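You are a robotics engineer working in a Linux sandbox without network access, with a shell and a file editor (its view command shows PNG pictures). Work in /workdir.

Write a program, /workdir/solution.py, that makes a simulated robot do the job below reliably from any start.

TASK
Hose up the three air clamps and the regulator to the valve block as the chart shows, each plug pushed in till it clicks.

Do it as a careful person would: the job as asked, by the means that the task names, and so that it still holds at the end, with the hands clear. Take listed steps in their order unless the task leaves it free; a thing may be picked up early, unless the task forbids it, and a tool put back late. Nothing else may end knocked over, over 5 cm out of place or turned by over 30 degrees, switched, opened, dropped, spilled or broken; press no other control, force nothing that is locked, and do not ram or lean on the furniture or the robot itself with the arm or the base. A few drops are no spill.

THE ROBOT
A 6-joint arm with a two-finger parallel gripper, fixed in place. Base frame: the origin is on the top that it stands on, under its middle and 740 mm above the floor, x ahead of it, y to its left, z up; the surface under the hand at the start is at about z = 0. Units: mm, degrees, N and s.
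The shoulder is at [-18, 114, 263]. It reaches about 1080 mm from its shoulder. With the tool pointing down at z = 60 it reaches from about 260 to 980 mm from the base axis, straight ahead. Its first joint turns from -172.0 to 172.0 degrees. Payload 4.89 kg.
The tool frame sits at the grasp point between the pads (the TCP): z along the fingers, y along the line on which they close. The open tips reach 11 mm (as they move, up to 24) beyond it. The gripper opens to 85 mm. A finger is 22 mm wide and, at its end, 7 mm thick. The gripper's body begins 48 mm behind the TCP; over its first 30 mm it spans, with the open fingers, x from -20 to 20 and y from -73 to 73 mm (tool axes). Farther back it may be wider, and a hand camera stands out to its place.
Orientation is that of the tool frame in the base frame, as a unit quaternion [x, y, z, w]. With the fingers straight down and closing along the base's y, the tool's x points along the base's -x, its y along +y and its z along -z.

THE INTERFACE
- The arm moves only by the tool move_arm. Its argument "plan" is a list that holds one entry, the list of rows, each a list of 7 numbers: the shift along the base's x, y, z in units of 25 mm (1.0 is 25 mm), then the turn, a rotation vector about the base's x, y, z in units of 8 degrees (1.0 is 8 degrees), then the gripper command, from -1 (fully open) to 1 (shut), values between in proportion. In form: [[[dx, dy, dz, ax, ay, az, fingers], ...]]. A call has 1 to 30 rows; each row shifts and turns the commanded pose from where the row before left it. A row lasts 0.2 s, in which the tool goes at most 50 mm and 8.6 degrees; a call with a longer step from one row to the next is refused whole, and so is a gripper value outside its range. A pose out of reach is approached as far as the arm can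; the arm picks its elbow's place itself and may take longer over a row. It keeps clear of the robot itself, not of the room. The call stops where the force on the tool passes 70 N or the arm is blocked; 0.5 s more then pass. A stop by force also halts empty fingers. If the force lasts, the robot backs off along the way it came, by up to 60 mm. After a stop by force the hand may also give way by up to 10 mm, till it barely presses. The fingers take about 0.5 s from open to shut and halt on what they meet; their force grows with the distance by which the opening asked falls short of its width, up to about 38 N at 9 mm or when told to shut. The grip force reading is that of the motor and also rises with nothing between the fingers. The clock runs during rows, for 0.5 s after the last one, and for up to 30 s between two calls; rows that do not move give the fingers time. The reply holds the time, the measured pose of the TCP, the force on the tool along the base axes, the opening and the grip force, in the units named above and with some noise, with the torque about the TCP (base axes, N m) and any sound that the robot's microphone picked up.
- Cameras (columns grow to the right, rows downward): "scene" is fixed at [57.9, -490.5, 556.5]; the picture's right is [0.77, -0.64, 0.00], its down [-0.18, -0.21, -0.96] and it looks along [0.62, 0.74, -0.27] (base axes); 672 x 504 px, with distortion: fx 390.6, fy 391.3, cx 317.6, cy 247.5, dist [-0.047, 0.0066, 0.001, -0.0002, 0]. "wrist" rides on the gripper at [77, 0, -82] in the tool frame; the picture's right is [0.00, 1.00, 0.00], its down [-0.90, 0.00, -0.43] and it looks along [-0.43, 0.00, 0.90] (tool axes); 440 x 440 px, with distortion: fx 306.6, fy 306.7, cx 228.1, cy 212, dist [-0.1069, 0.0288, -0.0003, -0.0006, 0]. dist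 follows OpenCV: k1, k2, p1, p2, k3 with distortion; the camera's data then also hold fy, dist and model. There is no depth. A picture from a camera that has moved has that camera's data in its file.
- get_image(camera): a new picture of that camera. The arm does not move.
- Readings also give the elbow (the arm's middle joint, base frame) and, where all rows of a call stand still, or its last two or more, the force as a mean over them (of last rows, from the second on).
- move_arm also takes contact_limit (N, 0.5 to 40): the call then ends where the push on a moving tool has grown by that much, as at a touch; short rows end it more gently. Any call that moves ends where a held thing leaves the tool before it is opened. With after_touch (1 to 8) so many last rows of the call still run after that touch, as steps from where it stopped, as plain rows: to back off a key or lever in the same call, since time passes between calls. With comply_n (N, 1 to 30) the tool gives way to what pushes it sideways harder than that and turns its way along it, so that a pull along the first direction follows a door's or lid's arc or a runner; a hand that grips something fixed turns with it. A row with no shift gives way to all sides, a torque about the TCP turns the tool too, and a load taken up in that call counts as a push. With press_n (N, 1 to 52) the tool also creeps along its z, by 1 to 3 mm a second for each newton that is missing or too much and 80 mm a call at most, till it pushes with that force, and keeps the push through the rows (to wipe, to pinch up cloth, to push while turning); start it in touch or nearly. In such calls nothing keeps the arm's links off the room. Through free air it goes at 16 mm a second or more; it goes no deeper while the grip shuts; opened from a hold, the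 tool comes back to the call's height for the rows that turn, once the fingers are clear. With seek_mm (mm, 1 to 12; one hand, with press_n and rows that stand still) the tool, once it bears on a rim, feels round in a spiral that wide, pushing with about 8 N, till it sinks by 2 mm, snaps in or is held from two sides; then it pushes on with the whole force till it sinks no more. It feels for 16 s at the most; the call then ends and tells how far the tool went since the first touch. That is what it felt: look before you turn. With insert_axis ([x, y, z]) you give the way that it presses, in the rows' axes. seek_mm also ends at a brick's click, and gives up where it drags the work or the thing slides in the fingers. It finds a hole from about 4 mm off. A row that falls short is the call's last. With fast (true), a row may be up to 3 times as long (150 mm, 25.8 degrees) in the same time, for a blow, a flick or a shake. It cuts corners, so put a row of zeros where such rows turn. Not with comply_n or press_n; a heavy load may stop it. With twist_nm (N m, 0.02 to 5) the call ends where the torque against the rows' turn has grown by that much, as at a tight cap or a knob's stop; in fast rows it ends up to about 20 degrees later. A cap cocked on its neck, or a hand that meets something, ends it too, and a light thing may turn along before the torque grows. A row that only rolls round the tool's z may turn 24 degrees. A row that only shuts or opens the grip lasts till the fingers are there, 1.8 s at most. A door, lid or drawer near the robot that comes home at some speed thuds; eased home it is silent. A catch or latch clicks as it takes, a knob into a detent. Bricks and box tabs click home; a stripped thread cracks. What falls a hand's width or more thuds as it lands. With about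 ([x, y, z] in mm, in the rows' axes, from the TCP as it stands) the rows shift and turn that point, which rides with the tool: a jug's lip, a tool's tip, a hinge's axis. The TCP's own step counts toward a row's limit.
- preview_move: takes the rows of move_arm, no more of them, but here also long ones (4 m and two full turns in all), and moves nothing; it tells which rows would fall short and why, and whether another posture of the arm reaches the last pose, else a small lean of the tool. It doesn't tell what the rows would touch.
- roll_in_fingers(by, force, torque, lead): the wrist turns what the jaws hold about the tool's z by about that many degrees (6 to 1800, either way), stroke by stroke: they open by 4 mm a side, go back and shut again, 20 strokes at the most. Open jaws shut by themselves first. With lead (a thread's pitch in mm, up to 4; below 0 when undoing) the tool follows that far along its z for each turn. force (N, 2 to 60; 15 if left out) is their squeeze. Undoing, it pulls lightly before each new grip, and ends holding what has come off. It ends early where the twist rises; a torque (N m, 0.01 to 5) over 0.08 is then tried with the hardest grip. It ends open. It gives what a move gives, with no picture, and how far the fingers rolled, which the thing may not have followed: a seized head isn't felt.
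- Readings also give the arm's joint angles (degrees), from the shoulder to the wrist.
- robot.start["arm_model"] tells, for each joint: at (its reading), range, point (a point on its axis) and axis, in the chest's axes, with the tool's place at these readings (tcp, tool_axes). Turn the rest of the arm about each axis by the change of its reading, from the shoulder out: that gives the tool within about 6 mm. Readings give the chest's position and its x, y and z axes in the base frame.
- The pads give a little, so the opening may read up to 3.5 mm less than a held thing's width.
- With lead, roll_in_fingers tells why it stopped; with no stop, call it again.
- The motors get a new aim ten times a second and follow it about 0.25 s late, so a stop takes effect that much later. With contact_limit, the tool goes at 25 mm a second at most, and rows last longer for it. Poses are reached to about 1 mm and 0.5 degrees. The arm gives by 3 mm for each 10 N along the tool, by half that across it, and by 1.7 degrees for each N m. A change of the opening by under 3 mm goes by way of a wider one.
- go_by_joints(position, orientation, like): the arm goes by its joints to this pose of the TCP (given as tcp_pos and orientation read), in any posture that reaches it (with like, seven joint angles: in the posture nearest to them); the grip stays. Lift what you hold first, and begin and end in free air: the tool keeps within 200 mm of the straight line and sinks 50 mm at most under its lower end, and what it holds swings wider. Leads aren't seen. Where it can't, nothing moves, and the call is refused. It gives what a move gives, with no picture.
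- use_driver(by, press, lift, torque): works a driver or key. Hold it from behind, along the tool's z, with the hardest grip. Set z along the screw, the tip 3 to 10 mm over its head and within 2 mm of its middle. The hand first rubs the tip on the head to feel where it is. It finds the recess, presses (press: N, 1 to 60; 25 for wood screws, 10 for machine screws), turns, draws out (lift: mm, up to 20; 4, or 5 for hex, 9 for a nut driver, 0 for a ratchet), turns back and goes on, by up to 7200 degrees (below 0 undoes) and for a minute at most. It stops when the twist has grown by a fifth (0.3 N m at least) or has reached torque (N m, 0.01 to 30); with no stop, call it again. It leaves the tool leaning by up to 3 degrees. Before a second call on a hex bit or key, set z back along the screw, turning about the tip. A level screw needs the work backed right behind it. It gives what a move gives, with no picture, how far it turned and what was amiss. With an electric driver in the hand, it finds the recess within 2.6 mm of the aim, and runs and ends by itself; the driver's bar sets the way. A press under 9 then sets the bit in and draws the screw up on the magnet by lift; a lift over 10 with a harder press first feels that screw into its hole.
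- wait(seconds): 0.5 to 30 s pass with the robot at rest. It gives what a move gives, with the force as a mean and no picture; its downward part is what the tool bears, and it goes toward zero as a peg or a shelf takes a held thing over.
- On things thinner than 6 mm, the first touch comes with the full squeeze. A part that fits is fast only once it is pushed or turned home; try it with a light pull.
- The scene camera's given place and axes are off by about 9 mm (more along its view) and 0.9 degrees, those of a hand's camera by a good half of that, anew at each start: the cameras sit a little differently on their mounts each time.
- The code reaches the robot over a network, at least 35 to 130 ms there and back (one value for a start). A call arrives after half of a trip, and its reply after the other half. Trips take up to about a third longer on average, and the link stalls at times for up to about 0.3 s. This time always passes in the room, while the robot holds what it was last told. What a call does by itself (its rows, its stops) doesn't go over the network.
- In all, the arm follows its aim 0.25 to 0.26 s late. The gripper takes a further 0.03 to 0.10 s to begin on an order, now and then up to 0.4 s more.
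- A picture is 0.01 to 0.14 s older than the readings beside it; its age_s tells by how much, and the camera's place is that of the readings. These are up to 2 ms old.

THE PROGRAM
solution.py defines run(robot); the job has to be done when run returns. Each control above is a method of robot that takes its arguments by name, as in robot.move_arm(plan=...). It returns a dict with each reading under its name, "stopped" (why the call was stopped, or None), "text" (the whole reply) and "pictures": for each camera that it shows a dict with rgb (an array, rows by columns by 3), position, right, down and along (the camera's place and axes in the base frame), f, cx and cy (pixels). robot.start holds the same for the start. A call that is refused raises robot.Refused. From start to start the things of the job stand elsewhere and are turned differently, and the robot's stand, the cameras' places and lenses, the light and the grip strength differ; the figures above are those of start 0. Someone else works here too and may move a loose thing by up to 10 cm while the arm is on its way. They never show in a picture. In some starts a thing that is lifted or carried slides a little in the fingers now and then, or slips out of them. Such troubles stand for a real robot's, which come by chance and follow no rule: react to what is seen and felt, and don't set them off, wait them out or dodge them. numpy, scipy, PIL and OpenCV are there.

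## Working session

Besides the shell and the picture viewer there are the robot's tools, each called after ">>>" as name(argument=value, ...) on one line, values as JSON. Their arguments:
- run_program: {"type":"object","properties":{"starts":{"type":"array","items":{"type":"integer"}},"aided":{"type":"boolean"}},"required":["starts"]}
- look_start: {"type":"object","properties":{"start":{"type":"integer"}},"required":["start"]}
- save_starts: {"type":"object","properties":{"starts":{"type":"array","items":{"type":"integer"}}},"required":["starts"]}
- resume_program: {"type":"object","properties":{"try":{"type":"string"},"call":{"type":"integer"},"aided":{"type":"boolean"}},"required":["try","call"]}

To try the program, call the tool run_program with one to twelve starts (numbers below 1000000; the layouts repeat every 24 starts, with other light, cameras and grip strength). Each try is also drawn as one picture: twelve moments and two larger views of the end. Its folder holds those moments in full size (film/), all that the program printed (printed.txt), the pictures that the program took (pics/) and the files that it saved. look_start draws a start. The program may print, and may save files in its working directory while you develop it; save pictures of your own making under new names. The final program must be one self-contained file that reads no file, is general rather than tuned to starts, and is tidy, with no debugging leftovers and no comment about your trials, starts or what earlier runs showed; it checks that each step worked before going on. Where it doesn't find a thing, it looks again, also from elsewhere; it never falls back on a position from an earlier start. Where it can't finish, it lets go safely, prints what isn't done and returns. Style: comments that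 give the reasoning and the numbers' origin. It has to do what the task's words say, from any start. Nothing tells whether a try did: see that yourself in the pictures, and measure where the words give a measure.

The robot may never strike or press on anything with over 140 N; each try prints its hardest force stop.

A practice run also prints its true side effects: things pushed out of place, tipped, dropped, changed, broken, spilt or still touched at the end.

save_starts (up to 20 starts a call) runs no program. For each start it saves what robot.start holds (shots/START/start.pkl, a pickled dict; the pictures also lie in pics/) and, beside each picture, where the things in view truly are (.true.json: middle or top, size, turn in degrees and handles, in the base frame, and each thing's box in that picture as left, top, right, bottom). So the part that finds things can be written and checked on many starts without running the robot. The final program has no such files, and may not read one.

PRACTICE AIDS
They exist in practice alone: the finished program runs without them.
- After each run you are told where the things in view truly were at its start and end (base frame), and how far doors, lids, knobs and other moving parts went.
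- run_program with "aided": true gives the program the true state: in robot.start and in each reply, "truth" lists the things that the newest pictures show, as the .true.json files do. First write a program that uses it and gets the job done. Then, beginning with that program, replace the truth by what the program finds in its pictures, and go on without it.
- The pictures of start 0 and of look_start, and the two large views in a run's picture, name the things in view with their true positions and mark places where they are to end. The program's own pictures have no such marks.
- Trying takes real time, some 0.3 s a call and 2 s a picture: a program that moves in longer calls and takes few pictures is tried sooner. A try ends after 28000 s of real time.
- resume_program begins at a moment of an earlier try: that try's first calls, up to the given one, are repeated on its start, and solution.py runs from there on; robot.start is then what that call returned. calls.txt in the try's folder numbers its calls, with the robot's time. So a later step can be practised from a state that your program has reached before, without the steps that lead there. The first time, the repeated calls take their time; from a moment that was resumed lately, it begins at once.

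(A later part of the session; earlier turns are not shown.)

```bash
cd /workdir/dev && cat p_rail.py p_setup.py
```

```text
from p_arm import *  #DEV

# The ports from left to right, with their ring colour and their place along the rail (mm from P),
# as triangulated with the hand camera. All lie in one upright face.
PORTS = [("REGULATOR OUT", "red", -187), ("GREEN CLOSE", "blue", -105), ("GREEN OPEN", "yellow", -69),
         ("P", "red", 0), ("1A", "blue", 36), ("1B", "yellow", 72), ("2A", "blue", 108),
         ("2B", "yellow", 144), ("3A", "blue", 180), ("3B", "yellow", 216),
         ("ORANGE CLOSE", "blue", 285), ("ORANGE OPEN", "yellow", 321),
         ("WHITE CLOSE", "blue", 385), ("WHITE OPEN", "yellow", 421)]
PORT_NAME, PORT_COLOUR, PORT_U = (np.array(column) for column in zip(*PORTS))
PORT_HEIGHT = 50.0
RING_RADIUS = 12.0


class Rail:
    """Frame of the rail: u along the ports, n into them, z up; origin on the bench under port P."""

    def __init__(self, x, y, z, yaw):
        self.values = np.array([x, y, z, yaw], float)
        self.origin, self.yaw = self.values[:3], yaw
        self.u, self.n = heading(yaw - 90), heading(yaw)

    def at(self, u, n, z):
        u, n, z = (np.asarray(v, float)[..., None] for v in (u, n, z))
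        return self.origin + u * self.u + n * self.n + z * UP

    def local(self, points):
        return (np.asarray(points) - self.origin) @ np.c_[self.u, self.n, UP]

    def port(self, index):
        return self.at(PORT_U[index], 0, PORT_HEIGHT)


def match_rail(view):
    """The rail's rough frame from one high view, by laying the port pattern over colour spots."""
    spots = {}
    for colour, tint in view.tints.items():
        solid = (tint > 0.5) & (view.rgb.max(2) > 70)
        _, _, stats, middles = cv2.connectedComponentsWithStats(solid.astype(np.uint8))
        small = (stats[:, cv2.CC_STAT_AREA] > 12) & (stats[:, 2:4].max(1) < 32)
        spots[colour] = view.on_plane(middles[small], PORT_HEIGHT * UP) if small.any() else np.zeros((0, 3))

    def matches(rail, within):
        found = []
        for index, colour in enumerate(PORT_COLOUR):
            gaps = np.linalg.norm(spots[colour] - rail.port(index), axis=1)
            if len(gaps) and gaps.min() < within:
                found.append((index, spots[colour][gaps.argmin()]))
        return found

    best, best_count = None, 6
    for blue in spots["blue"]:
        for yellow in spots["yellow"]:
            if abs(np.linalg.norm(yellow - blue) - 36) > 5:
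                continue
            yaw = bearing(yellow - blue) + 90
            for u in PORT_U[PORT_COLOUR == "blue"]:
                rail = Rail(*(blue - u * heading(yaw - 90))[:2], 0, yaw)
                for within in (12, 10, 7):
                    found = matches(rail, within)
                    if len(found) < 3:
                        break
                    us, points = PORT_U[[i for i, _ in found]], np.array([p for _, p in found])
                    way = bearing((us - us.mean()) @ points)
                    rail = Rail(*(points.mean(0) - us.mean() * heading(way))[:2], 0, way + 90)
                if len(found) > best_count:
                    best, best_count = rail, len(found)
    return best


def find_rings(view, rail, slack):
    """Pixels of the middles of the whole port rings in view, by port index."""
    us, zs = np.arange(-220, 460, 0.5), np.arange(10, 90, 0.5)
    face = rail.at(us[None, :], 0, zs[:, None])
    outside = ~view.sees(face, 2)
    found = {}
    for colour, tint in view.tints.items():
        labels, _ = ndimage.label(ndimage.binary_fill_holes(view.sample(tint, face) > 0.5))
        for label, box in enumerate(ndimage.find_objects(labels), 1):
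            rows, cols = np.nonzero(labels[box] == label)
            if len(rows) < 500 or ndimage.binary_dilation(labels == label)[outside].any():
                continue
            u, z = us[cols + box[1].start], zs[rows + box[0].start]
            # An even disc spreads by half its radius in every direction.
            radii = 2 * np.sqrt(np.linalg.eigvalsh(np.cov(u, z)))
            index = np.argmin(abs(PORT_U - u.mean()) + 1000 * (PORT_COLOUR != colour))
            if np.all(abs(radii / RING_RADIUS - 1) < slack) and abs(PORT_U[index] - u.mean()) < 18:
                found[index] = view.project(rail.at(u.mean(), 0, z.mean()))
    return found


def fit_rail_and_mount(views, rail):
    """The rail's frame and the camera's true seat together, from the rings seen in several views."""
    mount = np.zeros(6)
    for slack in (0.3, 0.1):
        rings = [find_rings(view, rail, slack) for view in views]
        if sum(len(found) > 1 for found in rings) < 4:
            return None

        def misses(x):
            errors = [x[4:] / [8, 8, 8, 1, 1, 1] * 0.3]  # the seat is told to about 5 mm and half a degree
            for view, found in zip(views, rings):
                view.seat(x[4:])
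                if found:
                    errors.append((view.project(Rail(*x[:4]).port(list(found))) - list(found.values())).ravel())
            return np.concatenate(errors)

        fit = least_squares(misses, np.r_[rail.values, mount], loss="soft_l1", f_scale=0.5)
        rail, mount, error = Rail(*fit.x[:4]), fit.x[4:], np.median(abs(misses(fit.x)))
    return (rail, mount, error) if error < 0.8 else None
from p_rail import *  #DEV


def locate_rail(arm):
    """The rail's rough frame, from above the hoses; failing that, from all round the robot."""
    views = [View(picture) for picture in arm.robot.start["pictures"].values()]
    for sweep in (None, None, 45, 0, -45, 70):
        area = rough_hose_area(views)
        if sweep is None and area:
            # The hoses' middle comes out too far along the bench, since far pixels cover more of it.
            middle, along = area
            pose = camera_pose(middle - 130 * heading(along) + 480 * UP, along + 90)
        else:
            pose = camera_pose(560 * heading(sweep or 0) + 480 * UP, (sweep or 0) + 130)
        for _ in range(8):
            if arm.reaches(pose):
                arm.swing(pose)
                views.append(arm.look())
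                rail = match_rail(views[-1])
                if rail:
                    return rail
                break
            pose = pose[0] * [0.95, 0.95, 1], pose[1]
    raise GiveUp("the ports were not found")


def within_reach(arm, rail, pose, pivot):
    """The pose, leant sideways about the pivot just as far as the arm needs to get there, or None."""
    for roll in (0, -10, -20, -30, -40, 10, 20, 30):
        leant = turned(pose, pivot, roll * rail.n)
        if arm.reaches(leant):
            return leant
    return None


def calibrate(arm, rail):
    """Fit the rail and the camera's seat from near views at different headings and leans."""
    views = []
    for back in (0, 25):
        for u, n, z, yaw, lean in [(-130, -110, 85, 0, 50), (-20, -120, 85, -35, 55), (90, -170, 150, 0, 30),
                                   (130, -120, 85, 35, 50), (250, -120, 110, -30, 40), (340, -110, 90, -20, 50)]:
            place = rail.at(u, n - back, z + back)
            pose = within_reach(arm, rail, (place, hand(rail.yaw + yaw, lean)), place)
            if pose and arm.go(pose, rest=1):
                views.append(arm.look())
        fit = fit_rail_and_mount(views, rail)
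        if fit:
            rail, arm.mount, error = fit
            arm.cal = views; print('cal', rail.values.round(2), arm.mount.round(2), round(error, 2))  #DEV
            return rail
    raise GiveUp("the ports could not be measured")


def look_down(arm, rail, u):
    """Three views of the ports and the bench's whole depth round `u`, the steepest first.

    They lie 140 mm apart, which shifts a hanging hose by more than its width against the bench.
    Looking 8 degrees backwards puts nearly everything above the open fingers in the picture.
    """
    def pose(eye_u, n, height):
        eye, roll = rail.at(eye_u, n, height), np.degrees(np.arctan2(0.8 * (eye_u - u), height))
        return turned(camera_pose(eye, rail.yaw, CAMERA_LEAN - 8), eye, roll * rail.n)

    steepest = next((eye_u for eye_u in np.linspace(u, PORT_U.mean(), 12) if arm.reaches(pose(eye_u, -165, 440))), u)
    others = [pose(steepest + aside, n, height) for aside, n, height in
              [(-140, -180, 440), (140, -180, 440), (90, -130, 340), (-280, -165, 440), (280, -165, 440)]]
    views = []
    for each in [other for other in others if arm.reaches(other)][:2] + [pose(steepest, -165, 440)]:
        arm.go(each, opening=85, rest=2)
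        views.insert(0, arm.look())
    return views
```

```bash
cd /workdir/dev && cat p_see.py
```

```text
from p_setup import *  #DEV


def read_diagram(view, rail):
    """Pairs of port indices that the chart's diagram joins, or None.

    The diagram has the ports in the rail's order and gives each hose a level run of its own,
    so the runs' ends, counted from the left, are the ports.
    """
    # The chart leans back by 25 degrees from an edge 200 mm behind the ports and 180 mm up.
    us, slope = np.arange(-190, 420), np.arange(330, 40, -1)[:, None]
    sheet = rail.at(us, 200 + slope * np.sin(np.radians(25)), 180 + slope * np.cos(np.radians(25)))
    ends = []
    for colour, tint in view.tints.items():
        # Lines that cross cut gaps of up to 10 mm into a run; the legend's swatches are 25 mm long.
        inked = cv2.morphologyEx((view.sample(tint, sheet) > 0.45).astype(np.uint8), cv2.MORPH_CLOSE, np.ones((1, 17)))
        runs = cv2.morphologyEx(cv2.dilate(inked, np.ones((3, 1))), cv2.MORPH_OPEN, np.ones((1, 61)))
        for left, top, width, height, _ in cv2.connectedComponentsWithStats(runs)[2][1:]:
            if height < 16 and left > 0:
                ends += [(left, top, colour), (left + width, top, colour)]
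    ends.sort()
    if [colour for _, _, colour in ends] != list(PORT_COLOUR):
        return None
    pairs = [(i, j) for j in range(len(ends)) for i in range(j) if ends[i][1:] == ends[j][1:]]
    return sorted(pairs) if len(pairs) == 7 else None


def read_chart(arm, rail):
    for u, n, z, lean in [(110, -180, 470, 90), (110, -230, 480, 85), (60, -140, 440, 92), (150, -200, 400, 100)]:
        pose = camera_pose(rail.at(u, n, z), rail.yaw, lean)
        if arm.reaches(pose):
            arm.go(pose, opening=85, rest=1)
            pairs = read_diagram(arm.look(), rail)
            if pairs:
                return pairs
    raise GiveUp("the chart could not be read")


# A plug, measured along its axis from the middle of its hexagonal body (mm).
HEX_HALF_LENGTH, HEX_HALF_WIDTH, STEM_TIP, TUBE_START = 14.0, 8.5, 29.0, -21.0
AXIS_HEIGHT = 7.4  # of a plug that lies on a flat
TUBE_LENGTH, TUBE_RADIUS = 422.0, 4.0


def flat(degrees):
    """Unit vectors on the bench (u, n) for headings counted from n towards -u, as yaw counts."""
    return np.stack([-np.sin(np.radians(degrees)), np.cos(np.radians(degrees))], -1)


def patch(along, across):
    return np.array([(a, b) for a in along for b in across], float)


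def spread_out(places, angles, points):
    """Points given as (along, across) for things at these places and headings."""
    ahead, right = flat(np.asarray(angles))[..., None, :], flat(np.asarray(angles) - 90)[..., None, :]
    return np.asarray(places)[..., None, :] + points[:, :1] * ahead + points[:, 1:] * right


class Plug:
    def __init__(self, colour, place, angle, height=AXIS_HEIGHT, score=1.0):
        self.colour, self.place, self.angle = colour, np.array(place, float), wrap(angle)
        self.height, self.score = height, score

    def at(self, along, across=0.0):
        return self.place + along * flat(self.angle) + across * flat(self.angle - 90)

    def __repr__(self):  #DEV
        return f"{self.colour[0]}({self.place[0]:.0f},{self.place[1]:.0f},{self.angle:.0f}{'' if self.height == AXIS_HEIGHT else f',z{self.height:.0f}'}|{self.score:.2f})"  #DEV


class Bench:
    """Pictures laid flat at one height, one cell a millimetre, in (u, n).

    Of three pictures from different places the middle value is kept. That shows what lies at this
    height and drops the hoses that hang above it, since they shift from picture to picture.
    """

    BODY = patch(np.linspace(-12, 12, 9), np.linspace(-6.5, 6.5, 5))
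    ENDS = patch((-18, -17, 17, 18), np.linspace(-7, 7, 5))
    FLANKS = patch(np.linspace(-10, 10, 5), (-11.5, 11.5))
    TUBE = patch(np.linspace(-36, -24, 5), (-1, 1))
    STEM = patch(np.linspace(21, 33, 5), (-1, 1))

    def __init__(self, rail, views, height=AXIS_HEIGHT):
        self.view, self.rail = views[0], rail  #DEV
        self.height = height
        rim = rail.local(views[0].on_plane([(0, 0), (439, 0), (0, 439), (439, 439)], rail.at(0, 0, height)))[:, :2]
        self.corner = np.maximum(rim.min(0), (-480, -440)).round()
        far = np.maximum(np.minimum(rim.max(0), (700, 20)), self.corner + 50)
        us, ns = np.arange(self.corner[0], far[0]), np.arange(self.corner[1], far[1])
        maps = [view.project(rail.at(us, ns[:, None], height)).astype(np.float32) for view in views]
        layers = []
        for view, pixels in zip(views, maps):
            tint = {colour: cv2.remap(tint, pixels, None, cv2.INTER_LINEAR) for colour, tint in view.tints.items()}
            # The rail's base plate is blue too. Its lip stands 10 mm out and is far darker than a hose.
            bright = cv2.remap(view.rgb.max(2), pixels, None, cv2.INTER_LINEAR)
            tint["blue"][(ns[:, None] > -14) & (bright < 1.15 * np.median(view.rgb.max(2)))] = 0
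            layers.append([tint[colour] for colour in COLOURS])
        # Where blue meets yellow the blur leaves a grey seam, which is closed here.
        covered = [cv2.morphologyEx(np.max(layer, 0), cv2.MORPH_CLOSE, np.ones((5, 5))) for layer in layers]
        self.any, self.always = np.median(covered, 0), np.min(covered, 0)
        # What is covered in every picture may have any colour that shows there in one of them.
        self.tint = dict(zip(COLOURS, np.maximum(np.median(layers, 0), 0.8 * np.max(layers, 0) * self.always)))
        self.first = np.max(layers[0], 0)  # everything in the first picture, at whatever height
        self.lying = np.max(layers, 1).min(0)
        # The open fingers fill the lower corners, give or take the camera's seat.
        clear = np.ones(views[0].rgb.shape[:2], np.float32)
        clear[235:, :160] = clear[235:, 300:] = clear[390:] = 0
        self.seen = cv2.remap(clear, maps[0], None, cv2.INTER_LINEAR)

    def read(self, layer, points):
        cells = (np.asarray(points) - self.corner).astype(np.float32)
        values = cv2.remap(layer, cells.reshape(-1, cells.shape[-2], 2), None, cv2.INTER_LINEAR)
        return values.reshape(cells.shape[:-1])

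    def plug_scores(self, colour, places, angles):
        """How like a plug the picture is there: a filled body, cut off at both ends by bare metal,
        with tube behind it and none ahead. Where another hose hides the body it counts half."""
        own = self.tint[colour]

        def mean(layer, points):
            return self.read(layer, spread_out(places, angles, points)).mean(-1)

        return (0.5 * mean(own, self.BODY) + 0.5 * mean(self.any, self.BODY) - 0.5 * mean(own, self.ENDS)
                - 0.15 * mean(own, self.FLANKS) + 0.2 * (mean(own, self.TUBE) - mean(own, self.STEM) - 1))

    def refine(self, plug, steps=(2, 1, 0.5, 0.25)):
        offsets = np.array([(u, n, a) for u in (-1, 0, 1) for n in (-1, 0, 1) for a in (-3, 0, 3)], float)
        state = np.r_[plug.place, plug.angle]
        for step in np.repeat(steps, 3):
            trials = state + step * offsets
            scores = self.plug_scores(plug.colour, trials[:, :2], trials[:, 2])
            state = trials[scores.argmax()]
        return Plug(plug.colour, state[:2], state[2], self.height, scores.max())

    def plugs(self, colour, near=None):
        """The plugs of this colour at this height, or only those round a given place. Half hidden
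        ones score 0.7 or more, tubes that cross 0.65 at most."""
        thick = (cv2.blur(self.any, (13, 13)) > 0.7) & (cv2.blur(self.tint[colour], (13, 13)) > 0.5)
        places = np.argwhere(thick[::3, ::3])[:, ::-1] * 3 + self.corner
        places = places[(places[:, 1] < -18) & (near is None or np.linalg.norm(places - near, axis=1) < 16)]
        if not len(places):
            return []
        angles = np.arange(0, 360, 12.0)
        scores = np.array([self.plug_scores(colour, places, np.full(len(places), angle)) for angle in angles])
        found, best = [], scores.max(0)
        while best.max() > 0.45:
            k = best.argmax()
            plug = self.refine(Plug(colour, places[k], angles[scores[:, k].argmax()]))
            best[np.linalg.norm(places - places[k], axis=1) < 12] = 0
            if plug.score > 0.68 and all(np.linalg.norm(plug.place - other.place) > 14 for other in found):
                found.append(plug)
        return found

    def sharpness(self, plug):
        """The share of the plug's outline that all pictures fill: near 1 only at its true height."""
        outline = patch(np.linspace(-13, 13, 9), np.linspace(-7.5, 7.5, 9))
        return self.read(self.always, spread_out(plug.place, plug.angle, outline)).mean()

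    def follow(self, colour, start, angle, reach=TUBE_LENGTH / 2 + 50):
        """Ways from a tube's end to a little past its middle: for each 5 mm step of a beam search,
        the places, headings, costs and parents.

        Bare bench costs much, a stretch hidden by another hose or a finger little. The hoses keep
        their U, so a bend is dear in a leg and cheap in the middle. Its cost has a cap, since a
        loop that stands on edge looks like a hairpin.
        """
        own = cv2.blur(self.tint[colour], (3, 3))
        gain = 2 * own + (1 - own) * np.maximum(1.6 * self.any, 1.2 * (1 - self.seen))
        turns = np.array([-75, -45, -26, -15, -8, -3, 0, 3, 8, 15, 26, 45, 75.0])
        places = spread_out(start, angle, patch([0], (-4, -2, 0, 2, 4)))
        angles, costs, steps = np.full(5, float(angle)), np.zeros(5), []
        for length in np.arange(5, reach, 5):
            bend = (turns / 16) ** 2 if length < TUBE_LENGTH / 2 - 45 else (turns / 40) ** 2
            new_angles = angles[:, None] + turns
            new_places = places[:, None] + 5 * flat(new_angles)
            new_costs = (costs[:, None] + np.minimum(bend, 2 + abs(turns) / 20) + 2 - self.read(gain, new_places)).ravel()
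            new_angles, new_places = new_angles.ravel(), new_places.reshape(-1, 2)
            order = np.argsort(new_costs)[:3000]
            cells = np.c_[new_places[order] // 2.5, new_angles[order] % 360 // 12] @ [1e7, 1e3, 1]
            keep = order[np.sort(np.unique(cells, return_index=True)[1])][:600]
            places, angles, costs = new_places[keep], new_angles[keep], new_costs[keep]
            steps.append((places, angles, costs, keep // len(turns)))
        return steps


def way_to(steps, last, index):
    """Places, 5 mm apart, along the followed way that ends in this state."""
    way = []
    for places, _, _, parents in steps[last::-1]:
        way.insert(0, places[index])
        index = parents[index]
    return np.array(way)


def join(one, other):
    """Cost and course of the best tube of the right length made of two followed halves."""
    middle = int(TUBE_LENGTH / 10)
    near = range(middle - 9, len(other))
    # With the root of its cost as a further coordinate, the nearest state is the cheapest to join.
    states = np.vstack([np.c_[other[k][0] / 3, -3 * flat(other[k][1]),
                              np.sqrt(other[k][2] + ((5 * (middle + k + 2) - TUBE_LENGTH) / 14) ** 2)] for k in near])
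    origins = [(k, i) for k in near for i in range(len(other[k][0]))]
    places, angles, costs, _ = one[middle]
    gaps, partners = cKDTree(states).query(np.c_[places / 3, 3 * flat(angles), 0 * costs])
    best = np.argmin(costs + gaps ** 2)
    return costs[best] + gaps[best] ** 2, np.vstack([way_to(one, middle, best), way_to(other, *origins[partners[best]])[::-1]])


def cheapest_pairing(costs, left):
    """Total cost and pairs of the best pairing. An end may stay single (its mate is out of sight)
    at about the cost of a tube that is badly hidden."""
    if not left:
        return 0.0, []
    first, rest = left[0], left[1:]
    total, pairs = cheapest_pairing(costs, rest)
    options = [(total + 20, pairs)]
    for mate in rest:
        total, pairs = cheapest_pairing(costs, [k for k in rest if k != mate])
        options.append((total + costs[first, mate], pairs + [(first, mate)]))
    return min(options)
```

```bash
cd /workdir/dev && cat p_grasp.py p_survey.py
```

```text
from p_see import *  #DEV

# The edge of the shut fingertips that is lowest when the hand leans (tool frame), and their size.
FINGER_CORNER = np.array([-11.0, 0.0, 23.7])
FINGER_WIDTH, FINGER_THICKNESS = 22.0, 7.0
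WEDGE_OPENINGS = (11, 17, 23)  # from just over a plug's top flat (8.5) to clear of its corners (17)
HOVER, SKIM = 70.0, 20.0  # heights of that edge: over the hanging hoses (54), over lying plugs (17)


def gripper_hull(opening):
    """Points all over the fingers, their linkage, the body and the camera (tool frame)."""
    points = []
    for back in np.arange(0, 140, 6.0):
        # Outline from the data sheet and the hand camera's view of the fingers.
        stations = [0, 20, 38, 50, 72, 95, 110, 140]
        outer = np.interp(back, stations, np.r_[opening / 2 + np.array([7, 9, 18, 32]), 55 + opening / 5, 66, 45, 40])
        half = np.interp(back, stations, [11, 11, 12, 14, 18, 20, 38, 38])
        for y in np.linspace(opening / 2 * (back < 50), outer, int(outer / 7) + 1):
            points += [(x, side * y, FINGER_CORNER[2] - back) for x in (-half, 0, half) for side in (-1, 1)]
    return np.vstack([points, CAMERA_AT + np.array(list(product((-15, 15), (-20, 0, 20), (-15, 15))))])


def room(rail, plugged, pose, opening):
    """Least distance (mm) from the gripper to the rail and to the plugs that are in it."""
    u, n, z = rail.local(pose[0] + pose[1].apply(gripper_hull(opening))).T
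    # Front and top of the base plate, the blocks, the valves and the clamps, from their pictures.
    gaps = [np.maximum(front - n, z - top).min() for front, top in [(-10, 8), (0, 90), (5, 130), (20, 220)]]
    for port in plugged:
        # The first 10 mm of tube behind the ferrule hardly give either.
        gaps.append(np.hypot(np.hypot(u - PORT_U[port], z - PORT_HEIGHT), np.minimum(n + 38, 0)).min() - HEX_HALF_WIDTH)
    return min(gaps)


@dataclass
class Grasp:
    """A way to take a plug. The fingers' lowest edge comes down at `place`, the hand heads along
    `angle`; it passes the hanging hoses `entry` beside that place, and shut if that is not zero."""

    rail: Rail
    plug: Plug
    part: str  # "body", "stem" or "tube"; the last two only serve to lay the plug elsewhere
    cost: float
    place: np.ndarray
    angle: float
    lean: float
    opening: float
    forward: float = 0.0  # along the plug, from where it is held for plugging in
    tight: bool = False  # the fingers first have to wedge a neighbour aside
    roll: float = 0.0
    entry: np.ndarray = field(default_factory=lambda: np.zeros(2))
    final: bool = False  # good enough to plug in with
    height: float = 0.0  # of the lowest edge over the bench when the fingers shut

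    def pose(self, height, offset=0.0, place=None, angle=None):
        place, angle = self.place if place is None else place, self.angle if angle is None else angle
        turn = Rotation.from_rotvec(self.roll * heading(self.rail.yaw + angle), degrees=True) * hand(self.rail.yaw + angle, self.lean)
        lower_finger = (self.opening / 2 + FINGER_THICKNESS) * np.sin(np.radians(abs(self.roll)))
        return self.rail.at(*(place + offset), height + lower_finger) - turn.apply(FINGER_CORNER), turn

    def likeness(self, other):
        """1 for the same grasp of the same plug, a half for one of the same kind, else 0."""
        if np.linalg.norm(self.plug.place - other.plug.place) > 20 or (self.part, self.tight) != (other.part, other.tight):
            return 0
        return 1 if abs(self.forward - other.forward) < 15 * (self.part == "tube") + 3 and abs(wrap(self.angle - other.angle)) < 8 else 0.5

    def __repr__(self):  #DEV
        return f"[{self.part}{'!' * self.tight} a{(self.place-self.plug.place)@flat(self.plug.angle):.0f} l{self.lean} y{self.angle-self.plug.angle:.0f} r{self.roll} o{self.opening:.0f} e{self.entry.round()} c{self.cost:.1f}]"  #DEV


def grip_offset(lean):
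    """Where the fingers' lowest edge goes along a plug, so that their front edge stays 4 mm behind
    the body's front and cannot meet the port before the plug clicks."""
    return HEX_HALF_LENGTH - 4 - FINGER_WIDTH * np.cos(np.radians(lean))


def footprint(along, lean, across):
    """What a finger covers within 13 mm of the bench, where it would meet a plug or a tube on a tube."""
    slope = np.tan(np.radians(max(lean, 1)))
    return patch(np.linspace(along - 13 * slope - 1, along + min(FINGER_WIDTH * np.cos(np.radians(lean)), 13 / slope) + 1, 9), across)


def fit_fingers(bench, taken, centre, angle, along, lean, half):
    """Place, opening and play of fingers that stand round something `half` wide at `centre` and
    clear of what is `taken`, or None."""
    across, free = np.arange(half + 2.5, half + 15, 0.5), []
    for side in (-1, 1):
        hit = bench.read(taken, spread_out(centre, angle, footprint(along, lean, side * across))).reshape(-1, len(across)).max(0) > 0.45
        free.append((across[hit.argmax()] if hit.any() else across[-1]) - FINGER_THICKNESS - 1)
    if min(free) < half + 1:
        return None
    return centre + along * flat(angle) + (free[1] - free[0]) / 2 * flat(angle - 90), sum(free), min(free) - half


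def handles(rail, bench, single, plug):
    """The grasps for which the fingers fit round the plug or its tube. `single` is the bench as the
    steepest picture alone shows it, for the tube, which may rise from the bench."""
    lying = cv2.blur(bench.lying, (3, 3))
    for lean, forward in product((45, 35, 25, 10, 0, -15), (0, -6, 7, 14)):
        along, cost = grip_offset(max(lean, 25)) + forward, abs(lean - 45) / 12 + abs(forward) / 10
        blocked = bench.read(lying, spread_out(plug.place, plug.angle, footprint(along, lean, (-17, -14, -11, 11, 14, 17)))).mean()
        yield Grasp(rail, plug, "body", cost + 4 + 25 * blocked, plug.at(along), plug.angle, lean, WEDGE_OPENINGS[-1], forward, True)
        for skew in (0, -10, 10, -20, 20, -30, 30):
            half = HEX_HALF_WIDTH * np.cos(np.radians(skew)) + HEX_HALF_LENGTH * abs(np.sin(np.radians(skew)))
            fit = fit_fingers(bench, lying, plug.place, plug.angle + skew, along, lean, half)
            if fit:
                yield Grasp(rail, plug, "body", cost + (skew / 12) ** 2 + (6.5 - fit[2]) / 3, fit[0], plug.angle + skew, lean, fit[1], forward)
    fit = fit_fingers(bench, lying, plug.place, plug.angle, HEX_HALF_LENGTH + 2, 0, TUBE_RADIUS)
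    if fit:
        yield Grasp(rail, plug, "stem", 9 + (6.5 - fit[2]) / 3, fit[0], plug.angle, 0, fit[1])
    steps = single.follow(plug.colour, plug.at(TUBE_START), plug.angle + 180, 180)
    course = way_to(steps, len(steps) - 1, 0)
    for k, lean in product(range(4, len(course) - 2, 2), (10, 35)):
        way = course[k - 4] - course[k + 1]
        angle = bearing(way) - 90
        trials = spread_out(course[k], angle, patch([0], np.arange(-4, 4.1, 0.5)))
        fills = single.read(single.tint[plug.colour], spread_out(trials, np.full(len(trials), angle), patch(range(-4, 21, 4), (-3.5, 0, 3.5)))).mean(1)
        fit = fills.max() > 0.7 and fit_fingers(single, cv2.blur(single.first, (3, 3)), trials[fills.argmax()], angle, 0, lean, TUBE_RADIUS + 1.5)
        if fit:
            yield Grasp(rail, plug, "tube", 8.5 + k / 8 + (6.5 - fit[2]) / 3, fit[0], angle, lean, fit[1], -5 * k)


def depth_under(span, places):
    """How far (mm) places on the bench lie inside the V in which a hose hangs between two ports.
    Seen from above, its legs turn inwards 55 mm from the face and meet at 205 mm."""
    left, right = PORT_U[list(span)]
    u, n = np.moveaxis(np.asarray(places, float), -1, 0)
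    return (right - left) / 2 * np.minimum((n + 205) / 150, 1) - abs(u - (left + right) / 2)


def hanging(bench, eye, outward):
    """A test of how much hanging hose is in the way of fingertips that come straight down at given
    places. With `outward` (1 or -1) they are also to pass on that side of any hose near by."""
    aloft = cv2.blur(bench.first * (1 - cv2.dilate(bench.lying, np.ones((5, 5)))), (3, 3))
    if outward:
        aloft = cv2.dilate(aloft, np.ones((1, 46)), anchor=(0 if outward > 0 else 45, 0))

    def test(places, grasp, half_width):
        tips = patch(np.linspace(-4, FINGER_WIDTH * np.cos(np.radians(grasp.lean)) + 5, 9), np.linspace(-half_width, half_width, 13))
        tips = spread_out(places, np.full(len(places), grasp.angle), tips)
        # Things at the ports' height appear spread out from the point under the camera.
        return bench.read(aloft, eye[:2] + (tips - eye[:2]) * (eye[2] - bench.height) / (eye[2] - PORT_HEIGHT)).max(-1)

    return test


def plan_grasp(arm, rail, plugged, views, plug, leans, spoilt, keep_out, outward):
    """The best grasp of the plug, or None. `leans` are those with which its port can be reached,
    `spoilt` earlier grasps that came to nothing, `keep_out` the spans that it must not be lifted
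    from, since its hose would then hook round theirs."""
    bench, eye, raised = Bench(rail, views, plug.height), rail.local(views[0].at), plug.height - AXIS_HEIGHT
    grasps = []
    for grasp, roll in product(list(handles(rail, bench, Bench(rail, views[:1], plug.height), plug)), (0, -6, -12)):
        on_body = grasp.part == "body"
        final = on_body and not (roll or raised or grasp.forward) and grasp.lean in leans
        failures = sum(grasp.likeness(other) for other in spoilt)
        if (on_body or not roll) and all(depth_under(span, grasp.place) < (35 if on_body else -10) for span in keep_out):
            grasps.append(replace(grasp, roll=roll, final=final, cost=grasp.cost + 4 * (not final) - roll / 3 + 4 * failures))
    entries = patch(range(-40, 21, 4), range(-56, 57, 4))
    entries = entries[np.argsort(np.linalg.norm(entries, axis=1))]
    near = any(depth_under(span, plug.place) > -30 for span in keep_out)
    in_the_way, best = hanging(bench, eye, outward * near), None
    for grasp in sorted(grasps, key=lambda g: g.cost):
        if best and grasp.cost >= best.cost:
            break
        lowest = raised * (grasp.part != "tube")
        if room(rail, plugged, grasp.pose(lowest + 1), grasp.opening) < 1 or not arm.reaches(grasp.pose(lowest), grasp.pose(HOVER), bent=15):
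            continue

        def clear(offset, opening):
            return all(room(rail, plugged, grasp.pose(height, offset), opening) > 1 for height in np.arange(lowest + 10, 71, 10))

        open_above = grasp.part == "tube" or raised > 20 or in_the_way(grasp.place[None], grasp, grasp.opening / 2 + 8)[0] < 0.4
        if open_above and clear(0, grasp.opening):
            return grasp
        if grasp.part == "tube":
            continue
        offsets = spread_out(np.zeros(2), grasp.angle, entries[1:])
        offsets = offsets[in_the_way(grasp.place + offsets, grasp, 9) < 0.4]
        for offset in offsets[:60]:
            if clear(offset, 0) and room(rail, plugged, grasp.pose(lowest + SKIM), grasp.opening) > 0:
                grasp.entry, grasp.cost = offset, grasp.cost + 1 + np.linalg.norm(offset) / 20
                best = grasp if best is None or grasp.cost < best.cost else best
                break
    return best
from p_grasp import *  #DEV


class Survey:
    """The bench from high up: the loose plugs, how their tubes run and what is in the ports."""

    def __init__(self, rail, views):
        self.rail, self.views = rail, views
        self.single = Bench(rail, views[:1])
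        # A plug that has come to rest on other hoses is only sharp at its own height.
        self.levels = [Bench(rail, views, height) for height in (AXIS_HEIGHT, 28, PORT_HEIGHT)]
        self.found = {}

    def plugs(self, colour):
        """The loose plugs of this colour."""
        if colour not in self.found:
            def on_bench(place, height):
                return self.rail.local(self.views[0].on_plane(self.views[0].project(self.rail.at(*place, height)), self.rail.origin))[0]

            taken = [on_bench((u, -HEX_HALF_LENGTH - gap), PORT_HEIGHT) for port, u in enumerate(PORT_U)
                     if PORT_COLOUR[port] == colour and (gap := self.gap(port)) is not None]
            self.found[colour] = []
            plugs = [plug for level in self.levels for plug in level.plugs(colour) if plug.height == AXIS_HEIGHT or plug.score > 0.8]
            for plug in sorted(plugs, key=lambda plug: plug.height / 200 - plug.score):
                spot = on_bench(plug.place, plug.height)
                if all(np.linalg.norm(spot - other) > 15 for other in taken):
                    taken.append(spot)
                    self.found[colour].append(plug)
        return self.found[colour]

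    def shows(self, port):
        return all(view.sees(self.rail.at(PORT_U[port], [-12, -45], PORT_HEIGHT), 6).all() for view in self.views)

    def gap(self, port):
        """How far the body of the plug in this port stands off the face (mm), or None if it is empty."""
        level, u = self.levels[-1], PORT_U[port]
        backs = np.arange(16, 50, 0.5)
        filled = level.read(level.tint[PORT_COLOUR[port]], spread_out((u, 0), 0, patch(-backs, (-6, -3, 3, 6)))).reshape(-1, 4).mean(1)
        if filled[:12].mean() < 0.7:
            return None
        return backs[np.argmax(filled < 0.4)] - 2 * HEX_HALF_LENGTH

    def tube_costs(self, colour, ports=()):
        """For each two ends (the loose plugs, then the ports) the cost and course of a tube between them."""
        plugs, view, rail = self.plugs(colour), self.views[0], self.rail
        ends = [(*plug.at(TUBE_START), plug.height, plug.angle + 180) for plug in plugs]
        ends += [(PORT_U[port], -37, PORT_HEIGHT, 180) for port in ports]
        starts = [rail.local(view.on_plane(view.project(rail.at(*end[:3])), rail.at(0, 0, AXIS_HEIGHT)))[0, :2] for end in ends]
        ways = [self.single.follow(colour, start, end[3]) for start, end in zip(starts, ends)]
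        costs, courses = np.zeros((len(ends), len(ends))), {}
        for i, j in combinations(range(len(ends)), 2):
            # A loose hose springs back to its U, so its ends are seldom far apart.
            cost, courses[i, j] = join(ways[i], ways[j])
            costs[i, j] = costs[j, i] = cost + np.linalg.norm(starts[i] - starts[j]) / (40 if j >= len(plugs) else 25)
        return costs, courses

    def tube_height(self, colour, stretch):
        """The height at which the other pictures agree best with the first on a stretch of tube."""
        rail, first = self.rail, self.views[0]
        points = (stretch[:, None] + patch((-4, -2, 0, 2, 4), (-4, -2, 0, 2, 4))).reshape(-1, 2)
        weights, points = self.single.read(self.single.tint[colour], points), rail.at(*points.T, AXIS_HEIGHT)
        heights = np.arange(0, 32.0)
        lifted = first.at + (points - first.at) * ((rail.local(first.at)[2] - heights) / (rail.local(first.at)[2] - AXIS_HEIGHT))[:, None, None]
        agreement = sum(view.sample(view.tints[colour], lifted) @ weights for view in self.views[1:])
        return heights[ndimage.gaussian_filter1d(agreement, 1.5).argmax()]

    def hoses(self, colour):
        """The loose hoses, each as its plugs that are in sight, the left one first."""
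        plugs = self.plugs(colour)
        pairs = cheapest_pairing(self.tube_costs(colour), list(range(len(plugs))))[1]
        hoses = [[plugs[i], plugs[j]] for i, j in pairs] + [[plug] for k, plug in enumerate(plugs) if k not in np.ravel(pairs)]
        return [sorted(hose, key=lambda plug: plug.place @ sum(flat(each.angle - 90) for each in hose)) for hose in hoses]

    def mate(self, port):
        """The loose plug at the other end of the hose that is in this port, and how much dearer the
        next best explanation of the picture is. None if no plug fits."""
        plugs, costs = self.plugs(PORT_COLOUR[port]), self.tube_costs(PORT_COLOUR[port], [port])
        others = range(len(plugs))
        totals = [costs[-1, k] + cheapest_pairing(costs, [i for i in others if i != k])[0] for k in others]
        totals.append(60 + cheapest_pairing(costs, list(others))[0])
        best, second = np.argsort(totals + [np.inf])[:2]
        print('  mate', *[(p, round(t), round(c)) for p, t, c in zip(plugs, totals, costs[-1]) if t < min(totals) + 40], round(totals[-1]))  #DEV
        return (plugs[best], totals[second] - totals[best]) if best < len(plugs) else (None, 0)
```

```bash
cd /workdir/dev && cat p_job.py
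```

```text
from p_survey import *  #DEV
import pickle  #DEV
LOG = {'ev': [], 'states': [], 'calls': 0}  #DEV
def note(*a):  #DEV
    LOG['ev'].append(a)  #DEV
def save():  #DEV
    for e in LOG['ev']:  #DEV
        for v in (e[1] if isinstance(e[1], list) else [e[1]]): v.__dict__.pop('tints', None)  #DEV
    pickle.dump(LOG, open('log.pkl', 'wb'))  #DEV

CARRY = 68.0  # the fingers' lowest edge on the way to a port: the held plug clears those at 59
PULL_LIMIT = 7.0  # N; a plug comes out of its port at about 9


class Job:
    def __init__(self, robot):
        self.arm = Arm(robot)
        self.rail = calibrate(self.arm, locate_rail(self.arm))
        self.spans = read_chart(self.arm, self.rail)
        self.plugged = set()
        self.floor = 1.0  # the bench's height as the fingers feel it, in the rail's frame
        self.spoilt = []
        LOG.update(rail=self.rail, mount=self.arm.mount, start=dict(robot.start, pictures=None))  #DEV

    def corner(self):
        """Where the fingers' lowest edge is: (u, n, height over the bench)."""
        place, turn = self.arm.pose()
        return self.rail.local(place + turn.apply(FINGER_CORNER)) - self.floor * UP

    def rise(self, height=130):
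        """Straight up from among the hoses, and back from the ports."""
        _, n, z = self.corner()
        if z < height:
            self.arm.shift((height - z) * UP - np.clip(n + 45, 0, 15) * self.rail.n, step=25)

    def done(self):
        return [span for span in self.spans if set(span) <= self.plugged]

    # Looking

    def survey(self, u):
        """Look the bench over round `u`, and strike off the plugs that have come out."""
        self.rise()
        survey = Survey(self.rail, look_down(self.arm, self.rail, u))
        lost = {port for port in self.plugged if survey.shows(port) and survey.gap(port) is None}
        self.plugged -= lost
        print(f"#{len(LOG['ev'])} c{LOG['calls']} t{self.arm.reply['clock']:.0f} survey {u:.0f}", *[f'LOST {p}' for p in lost], *[f"gap{p}={survey.gap(p)}" for p in range(14) if survey.shows(p) and survey.gap(p) is not None and (p not in self.plugged or abs(survey.gap(p)) > 2)])  #DEV
        note('top', survey.views, set(self.plugged)); LOG['states'].append((LOG['calls'], set(self.plugged), self.floor))  #DEV
        return survey

    def inspect(self, plug, behind):
        """Three near views of a plug and its place in them, or None if it is not there any more."""
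        rail, angle = self.rail, np.clip(plug.angle, -35, 35)
        ahead, right = heading(rail.yaw + angle), heading(rail.yaw + angle - 90)
        for lean, roll in product((45, 35, 25, 10, 0), (0, -10, -20, 10, 20)):
            # With the camera 200 mm over the plug, the open fingers stay above the hanging hoses.
            eye = rail.at(*plug.at(-behind), 215)
            poses = [turned(camera_pose(eye + shift, rail.yaw + angle, lean), eye * [1, 1, 0], roll * ahead)
                     for shift in (0, -40 * right - 22 * ahead, 40 * right - 22 * ahead)]
            if self.arm.reaches(*poses, bent=15) and all(room(rail, (), pose, 85) > 5 for pose in poses):
                break
        else:
            return None
        views = []
        for pose in poses[::-1]:
            self.arm.go(pose, opening=85, rest=2)
            views.insert(0, self.arm.look())
        best, sharpest = None, 0
        for height in AXIS_HEIGHT + np.array([0, 7, 14, 21, 28, 36, 44]):
            bench = Bench(rail, views, height)
            for found in bench.plugs(plug.colour, plug.place):
                sharpness = bench.sharpness(found) + found.score / 2 - np.linalg.norm(found.place - plug.place) / 100
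                if sharpness > sharpest + 0.03:
                    best, sharpest = found, sharpness
            if sharpest > 1.28:
                break
        note('hover', views, plug, best, set(self.plugged))  #DEV
        return best and (views, best)

    def find_grasp(self, plug, port, to_plug_in):
        """Look closely at a plug that is meant for this port and plan how to take it."""
        keep_out = [(a, b) for a, b in self.done() if not a < port < b]
        outward = np.sign(port - np.mean(keep_out)) if keep_out else 0
        leans = [lean for lean in (45, 35, 25) if self.port_roll(port, lean) is not None] if to_plug_in else []
        buried = any(depth_under(span, plug.place) > 35 for span in keep_out)
        for behind in (70, 110) if buried else (5, 70):
            seen = self.inspect(plug, behind)
            grasp = seen and plan_grasp(self.arm, self.rail, self.plugged, *seen, leans, self.spoilt, keep_out, outward)
            if not grasp: print('  no grasp', plug, seen and seen[1])  #DEV
            if grasp or not seen:
                return grasp
        return None

    # Taking and laying down

    def height_of(self, grasp):
        return (self.arm.pose()[0] - grasp.pose(self.floor)[0])[2]

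    def holding(self, grasp):
        return self.arm.reply["opening"] > (13 if grasp.part == "body" else 3.5)

    def pick(self, grasp):
        """Carry out a grasp and raise the plug over the lying ones. False if it came up empty."""
        arm, parting = self.arm, grasp.entry.any()
        raised = (grasp.plug.height - AXIS_HEIGHT) * (grasp.part != "tube")
        openings = WEDGE_OPENINGS if grasp.tight else (grasp.opening,)

        def pose(height, offset=0.0):
            return grasp.pose(self.floor + height, offset)

        arm.go(pose(HOVER + 10, grasp.entry), opening=0 if parting else openings[0], rest=3)
        down = arm.go(pose(SKIM + raised, grasp.entry), step=5, contact_limit=12)
        if down and parting:
            down = arm.go(pose(SKIM + raised), step=5, contact_limit=PULL_LIMIT)
            arm.fingers(openings[0] * down)
        if down and grasp.tight:
            # The fingers ride down the plug's flanks under a light push and shove the neighbour off as they open.
            arm.go(pose(raised + 5), step=1.5, contact_limit=2.5)
            for opening in openings[1:]:
                aside = 1.5 * heading(self.rail.yaw + grasp.angle + 90)
                place, turn = arm.aim
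                arm.go(*[(place + side * aside, turn) for side in (0, 0, 1, -1, 1, -1, 0)], step=1.5, opening=opening, press_n=4, insert_axis=[0, 0, -1])
                print(f'  wedge {self.height_of(grasp):.1f} f{np.linalg.norm(arm.force()):.0f}', end='')  #DEV
            arm.relax(-UP)
            arm.shift(0.8 * UP * (self.height_of(grasp) < 1), rest=1)
        elif down and raised:
            arm.go(pose(raised - 2), step=2, contact_limit=6)
        elif down and arm.go(pose(6), step=3, contact_limit=12):
            arm.go(pose(-4), step=1, contact_limit=4)
            if abs(self.height_of(grasp)) < 2 and not grasp.roll:
                self.floor += self.height_of(grasp) / 2
                arm.shift(0.8 * UP, rest=1)
            else:
                # Hoses that lean on the fingers can feel like the bench.
                arm.go(pose(0.8), step=1.5, contact_limit=8)
        grasp.height = self.height_of(grasp)
        f = arm.force()  #DEV
        low = down and grasp.height < raised + 11
        if low:
            arm.fingers(0, 4)
        width = arm.reply["opening"]
        # The body is 17 mm across its corners and 15 across its flats; stem and tube are 8.
        held = low and (13.5 < width < 20 if grasp.part == "body" else 3.5 < width < 13)
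        grasp.final = grasp.final and grasp.height < 3 and width < 18.2
        print("  pick", grasp.plug, grasp, f"h{grasp.height:.1f} f{np.linalg.norm(f):.0f} w{width}", '' if held else 'MISS', '' if grasp.final else 'move')  #DEV
        clear = max(SKIM + raised, grasp.height)
        if not held:
            note('miss', arm.look())  #DEV
            if low:
                arm.fingers(max(grasp.opening, width + 5))
            self.spoilt.append(grasp)
            arm.go(pose(clear, grasp.entry * (not down)), pose(clear, grasp.entry), pose(CARRY, grasp.entry), step=12)
            return False
        arm.go(pose(clear), step=10)
        return self.holding(grasp)

    def lift(self, grasp):
        """Take the held plug up the way the fingers came, and out from under the plugged ones."""
        way_out = grasp.entry
        if any(abs(PORT_U[port] - grasp.plug.at(20)[0]) < 35 for port in self.plugged):
            way_out = way_out - [0, max(0, grasp.plug.at(STEM_TIP)[1] + way_out[1] + 42)]
        return self.arm.go(*(grasp.pose(self.floor + height, way_out) for height in (SKIM + 4, CARRY)), step=12)

    def lay_down(self, grasp, survey, port, tether=None, outward=0, partner=None, inner_port=None):
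        """Lay the held plug where there is room and from where it can go to its port unhooked."""
        rail, plug = self.rail, grasp.plug
        places = plug.place + patch(range(-200, 201, 8), range(-120, 121, 8))
        places = places[(places[:, 1] < -45) & (places[:, 1] > -215) & (places[:, 0] > -260)]
        angles = np.full(len(places), plug.angle / 3)
        costs = np.linalg.norm(places - plug.place, axis=1) / 100 + np.maximum(places[:, 0] - 400, 0) / 15
        if tether is None:
            costs += np.maximum(places[:, 1] + 80, 0) / 30
        else:
            # The plugged leg runs straight back for 235 mm; the free one swings round its end.
            leg = places - (PORT_U[tether], -235)
            angles = np.degrees(np.arctan2(-leg[:, 0], leg[:, 1]))
            costs += abs(np.linalg.norm(leg, axis=1) - 215) / 8 + abs(leg[:, 0] - 165 * np.sign(port - tether)) / 25
        if partner:
            # Keep to its own side of its hose's other plug, or the hose twists.
            costs += np.maximum(45 - outward * (places[:, 0] - partner.place[0]), 0) / 10
        if inner_port is not None:
            costs += np.maximum(175 - outward * (places[:, 0] - PORT_U[inner_port]), 0) / 8
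        for a, b in self.done():
            if not a < port < b or depth_under((a, b), grasp.place) < 0:
                costs += np.maximum(depth_under((a, b), places) + 30, 0) / 5
            else:
                costs += np.maximum(20 - depth_under((a, b), places), 0) / 5
        around = spread_out(places, angles, patch(range(-25, 36, 5), range(-30, 31, 5)))
        costs += 20 * survey.levels[0].read(survey.levels[0].any, around).mean(1)
        offset = np.array([[(grasp.place - plug.place) @ flat(plug.angle - side) for side in (0, 90)]])
        for k in np.argsort(costs)[:200]:
            spot, angle = spread_out(places[k], angles[k], offset)[0], grasp.angle + angles[k] - plug.angle
            low, high = (grasp.pose(self.floor + height, place=spot, angle=angle) for height in (1.5, CARRY))
            if room(rail, self.plugged, low, 24) > 3 and self.arm.reaches(low, high, bent=15):
                ok = self.arm.go((low[0] + self.corner()[2] * UP, low[1]), step=5, contact_limit=PULL_LIMIT)
                print('  lay', places[k].round(), round(angles[k]), round(costs[k], 1), '' if ok else f'stopped {self.corner().round()}')  #DEV
                break
        self.let_go(grasp)

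    def let_go(self, grasp):
        """Set down what is held right where it is, and leave upwards."""
        place, turn = self.arm.aim
        lowest = 1.5 + np.clip(grasp.height - (grasp.plug.height - AXIS_HEIGHT), 0, 10)
        self.arm.go((place - (self.corner()[2] - lowest) * UP, turn), step=4, contact_limit=8)
        self.arm.fingers(self.arm.reply["opening"] + 9)
        self.arm.shift((CARRY - self.corner()[2]) * UP, step=15)

    # Plugging in

    def port_pose(self, port, lean, roll, gap, lift=0.0):
        """Pose that holds a plug level with the port, its tip `gap` from the face."""
        rail, u = self.rail, PORT_U[port]
        turn = hand(rail.yaw, lean)
        axis = self.floor + PORT_HEIGHT + lift
        corner = rail.at(u, -gap - STEM_TIP + grip_offset(lean), axis - AXIS_HEIGHT + 0.8)
        return turned((corner - turn.apply(FINGER_CORNER), turn), rail.at(u, 0, axis), roll * rail.n)

    def port_roll(self, port, lean):
        """The least roll about the plug with which the arm gets to the port, or None."""
        for roll in (0, -5, -10, -15, -20, -25, -30, 10, 20):
            poses = [self.port_pose(port, lean, roll, gap, lift) for gap, lift in [(8, 0), (-15, 0), (12, 25)]]
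            if self.arm.reaches(*poses[:2]) and self.arm.reaches(poses[2], bent=18) and room(self.rail, self.plugged - {port}, poses[1], 24) > -1:
                return roll
        return None

    def push(self, *poses, **options):
        """Press along the port's axis. True if the plug clicked."""
        heard = len(self.arm.sounds)
        self.arm.go(*poses, insert_axis=[float(x) for x in self.rail.n], **options)
        return any("snap" in sound for sound in self.arm.sounds[heard:])

    def press_home(self, port):
        """For a stem that is in its port but has not clicked: rock it in, then with a new grip further back."""
        arm, rail = self.arm, self.rail
        for regrip in (0, 6):
            if regrip:
                arm.relax(rail.n)
                arm.fingers(24)
                arm.shift(-regrip * rail.n, step=3, rest=1)
                arm.fingers(0, 4)
            here = arm.aim
            rocking = [turned(here, rail.port(port), 2.5 * way) for way in (UP, rail.u, -UP, -rail.u)]
            if self.push(*rocking, here, step=2, rest=8, press_n=30):
                return True
        return False

    def insert(self, grasp, port):
        """Carry the held plug to the port and push it home. False if it did not click."""
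        arm, rail = self.arm, self.rail
        roll = self.port_roll(port, grasp.lean)
        above, before = (self.port_pose(port, grasp.lean, roll, gap, lift) for gap, lift in [(12, 25), (8, 0)])
        if not (self.lift(grasp) and arm.go(above, step=5, contact_limit=PULL_LIMIT) and arm.go(before, step=8, rest=2)):
            print('  carry stopped', arm.reply['stopped'], self.corner().round()); note('stuck', arm.look())  #DEV
            return False
        view, expected = arm.look(), np.array([PORT_U[port], -8 - STEM_TIP])
        seen = Bench(rail, [view], PORT_HEIGHT).refine(Plug(PORT_COLOUR[port], expected, 0))
        miss = seen.place - expected
        note('hand', view, port, seen)  #DEV
        msg = f"  {PORT_NAME[port]} r{roll} seen {miss.round(1)} {seen.angle:.0f} s{seen.score:.2f} f{np.linalg.norm(arm.force()):.1f}"  #DEV
        if seen.score < 0.4 or not self.holding(grasp):
            print(msg, 'BAD')  #DEV
            return False
        # The pads centre the plug better than the picture shows it; only its place along them is read.
        touching, turn = arm.aim[0] + (8 - miss[1]) * rail.n + (grasp.height - 0.8) * UP, arm.aim[1]
        for seek in ({}, {"seek_mm": 5}, {"seek_mm": 9}):
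            arm.go((touching - 4 * rail.n, turn), step=5, rest=1)
            clicked = self.push(rest=18, press_n=20, **seek) or bool(seek) and self.push(rest=18, press_n=20)
            # Without a click, a stem that still bears on the face shows under 6 mm of give.
            entered = (arm.pose()[0] - touching) @ rail.n > 8
            msg += f" | {(rail.local(arm.pose()[0]) - rail.local(touching)).round(1)} {clicked}"  #DEV
            if entered and not clicked:
                clicked = self.press_home(port)
                msg += f" home {clicked}"  #DEV
            arm.relax(rail.n)
            if clicked or not self.holding(grasp):
                break
            note('stuck', arm.look())  #DEV
            arm.shift(((touching - arm.pose()[0]) @ rail.n - 6) * rail.n, step=5)
            if entered:
                break
        print(msg)  #DEV
        if clicked:
            arm.fingers(25)
            arm.shift(28 * UP - 10 * rail.n, step=12)
            self.plugged.add(port)
        return clicked

    # The whole job

    def bring(self, plug, port, survey, to_plug_in=True, **where):
        """Take a plug to its port or, if it cannot be gripped well enough for that, to a better place."""
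        grasp = self.find_grasp(plug, port, to_plug_in)
        if not grasp:
            return False
        if self.pick(grasp):
            if grasp.final and not self.insert(grasp, port):
                self.spoilt.append(grasp)
                if self.holding(grasp):
                    self.arm.go((self.arm.aim[0] + (CARRY - self.corner()[2]) * UP - 25 * self.rail.n, self.arm.aim[1]), step=10)
                    self.lay_down(grasp, survey, port, **where)
            elif not grasp.final:
                self.lay_down(grasp, survey, port, **where)
        return True

    def lane(self, span):
        """Where this span's hose is best taken from, if the hoses are shared out evenly along the rail."""
        rank = sorted(self.spans, key=lambda each: PORT_U[list(each)].mean()).index(span)
        return np.linspace(PORT_U[0], PORT_U[-1], len(self.spans))[rank]

    def first_end(self, span, port, attempt):
        """Work towards getting one end of a loose hose into this port."""
        other, lane = sum(span) - port, self.lane(span)
        outward = np.sign(other - port)
        survey = self.survey(lane + (0, -70, 70)[attempt % 3])
        hoses = survey.hoses(PORT_COLOUR[port])
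        off_lane = [abs(np.mean([plug.place[0] for plug in hose]) - lane) + 60 * (2 - len(hose)) for hose in hoses]
        print('  hoses', hoses)  #DEV
        if not hoses or min(off_lane) > 150 + 25 * attempt:
            return
        hose = hoses[np.argmin(off_lane)][::int(outward)]
        if len(hose) == 1:
            # The hidden plug is likely the one under the hoses that are in, so this is the outer one.
            if attempt > 1:
                self.bring(hose[0], other, survey)
            return
        plug, mate = hose
        aside = dict(outward=outward, partner=plug, inner_port=port if self.done() else None)
        # A free end less than 140 mm aside would be drawn in under the plugs that are already in.
        crowded = outward * (mate.place[0] - PORT_U[port]) < 140 or any(depth_under(s, mate.place) > 0 for s in self.done())
        if self.done() and crowded and attempt < 3 and self.bring(mate, other, survey, False, **aside):
            return
        if not self.bring(plug, port, survey, outward=-outward, partner=mate):
            self.bring(mate, other, survey, False, **aside)

    def second_end(self, span, attempt):
        tether, port = span if span[0] in self.plugged else span[::-1]
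        survey = self.survey(PORT_U[tether] + np.sign(port - tether) * (110, 50, 170)[attempt % 3])
        if tether in self.plugged:
            plug, margin = survey.mate(tether)
            if plug and margin > 12 - 3 * attempt:
                self.bring(plug, port, survey, tether=tether)

    def connect(self, span, first, ends=2):
        for attempt in range(6):
            if set(span) & self.plugged:
                break
            self.first_end(span, first, attempt)
        for attempt in range(6):
            if len(set(span) & self.plugged) != 1 or ends == 1:
                break
            self.second_end(span, attempt)
        save()  #DEV

    def start_core(self, left, right):
        """Connect the two hoses in the middle. A plug lifted from inside a hanging hose to a port
        outside it would hook the two together, so both outermost ports are filled first."""
        self.connect(left, left[0], ends=1)
        mate = left[0] in self.plugged and self.survey(PORT_U[left[0]] + 110).mate(left[0])[0]
        if mate and mate.place[0] > PORT_U[right[0]] + 68:
            # The two free ends would meet; there is room to bring the right hose's left plug over.
            self.connect(right, right[0])
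        else:
            self.connect(right, right[1], ends=1)

    def run(self):
        def overlaps(span):
            return sum(a < span[1] and span[0] < b for a, b in self.spans)

        core = sorted(sorted(self.spans, key=overlaps)[-2:])
        centre = PORT_U[np.ravel(core)].mean()
        if not set(core[1]) & self.plugged:  #DEV
            self.start_core(*core)
        for span in core + sorted(set(self.spans) - set(core), key=lambda span: abs(PORT_U[list(span)].mean() - centre)):
            self.connect(span, min(span, key=lambda port: abs(PORT_U[port] - centre)))
            if not set(span) <= self.plugged: raise GiveUp(f"stuck at {span}")  #DEV


def run(robot, job=None):
    job = job or Job(robot)
    try:
        job.run()
    except GiveUp as reason:
        print('GAVE UP', reason)
    for u in (300, -20):
        job.survey(u)
    print('RESULT', len(job.plugged), job.arm.reply['clock'], [s for s in job.arm.sounds if s != 'snap'])
```

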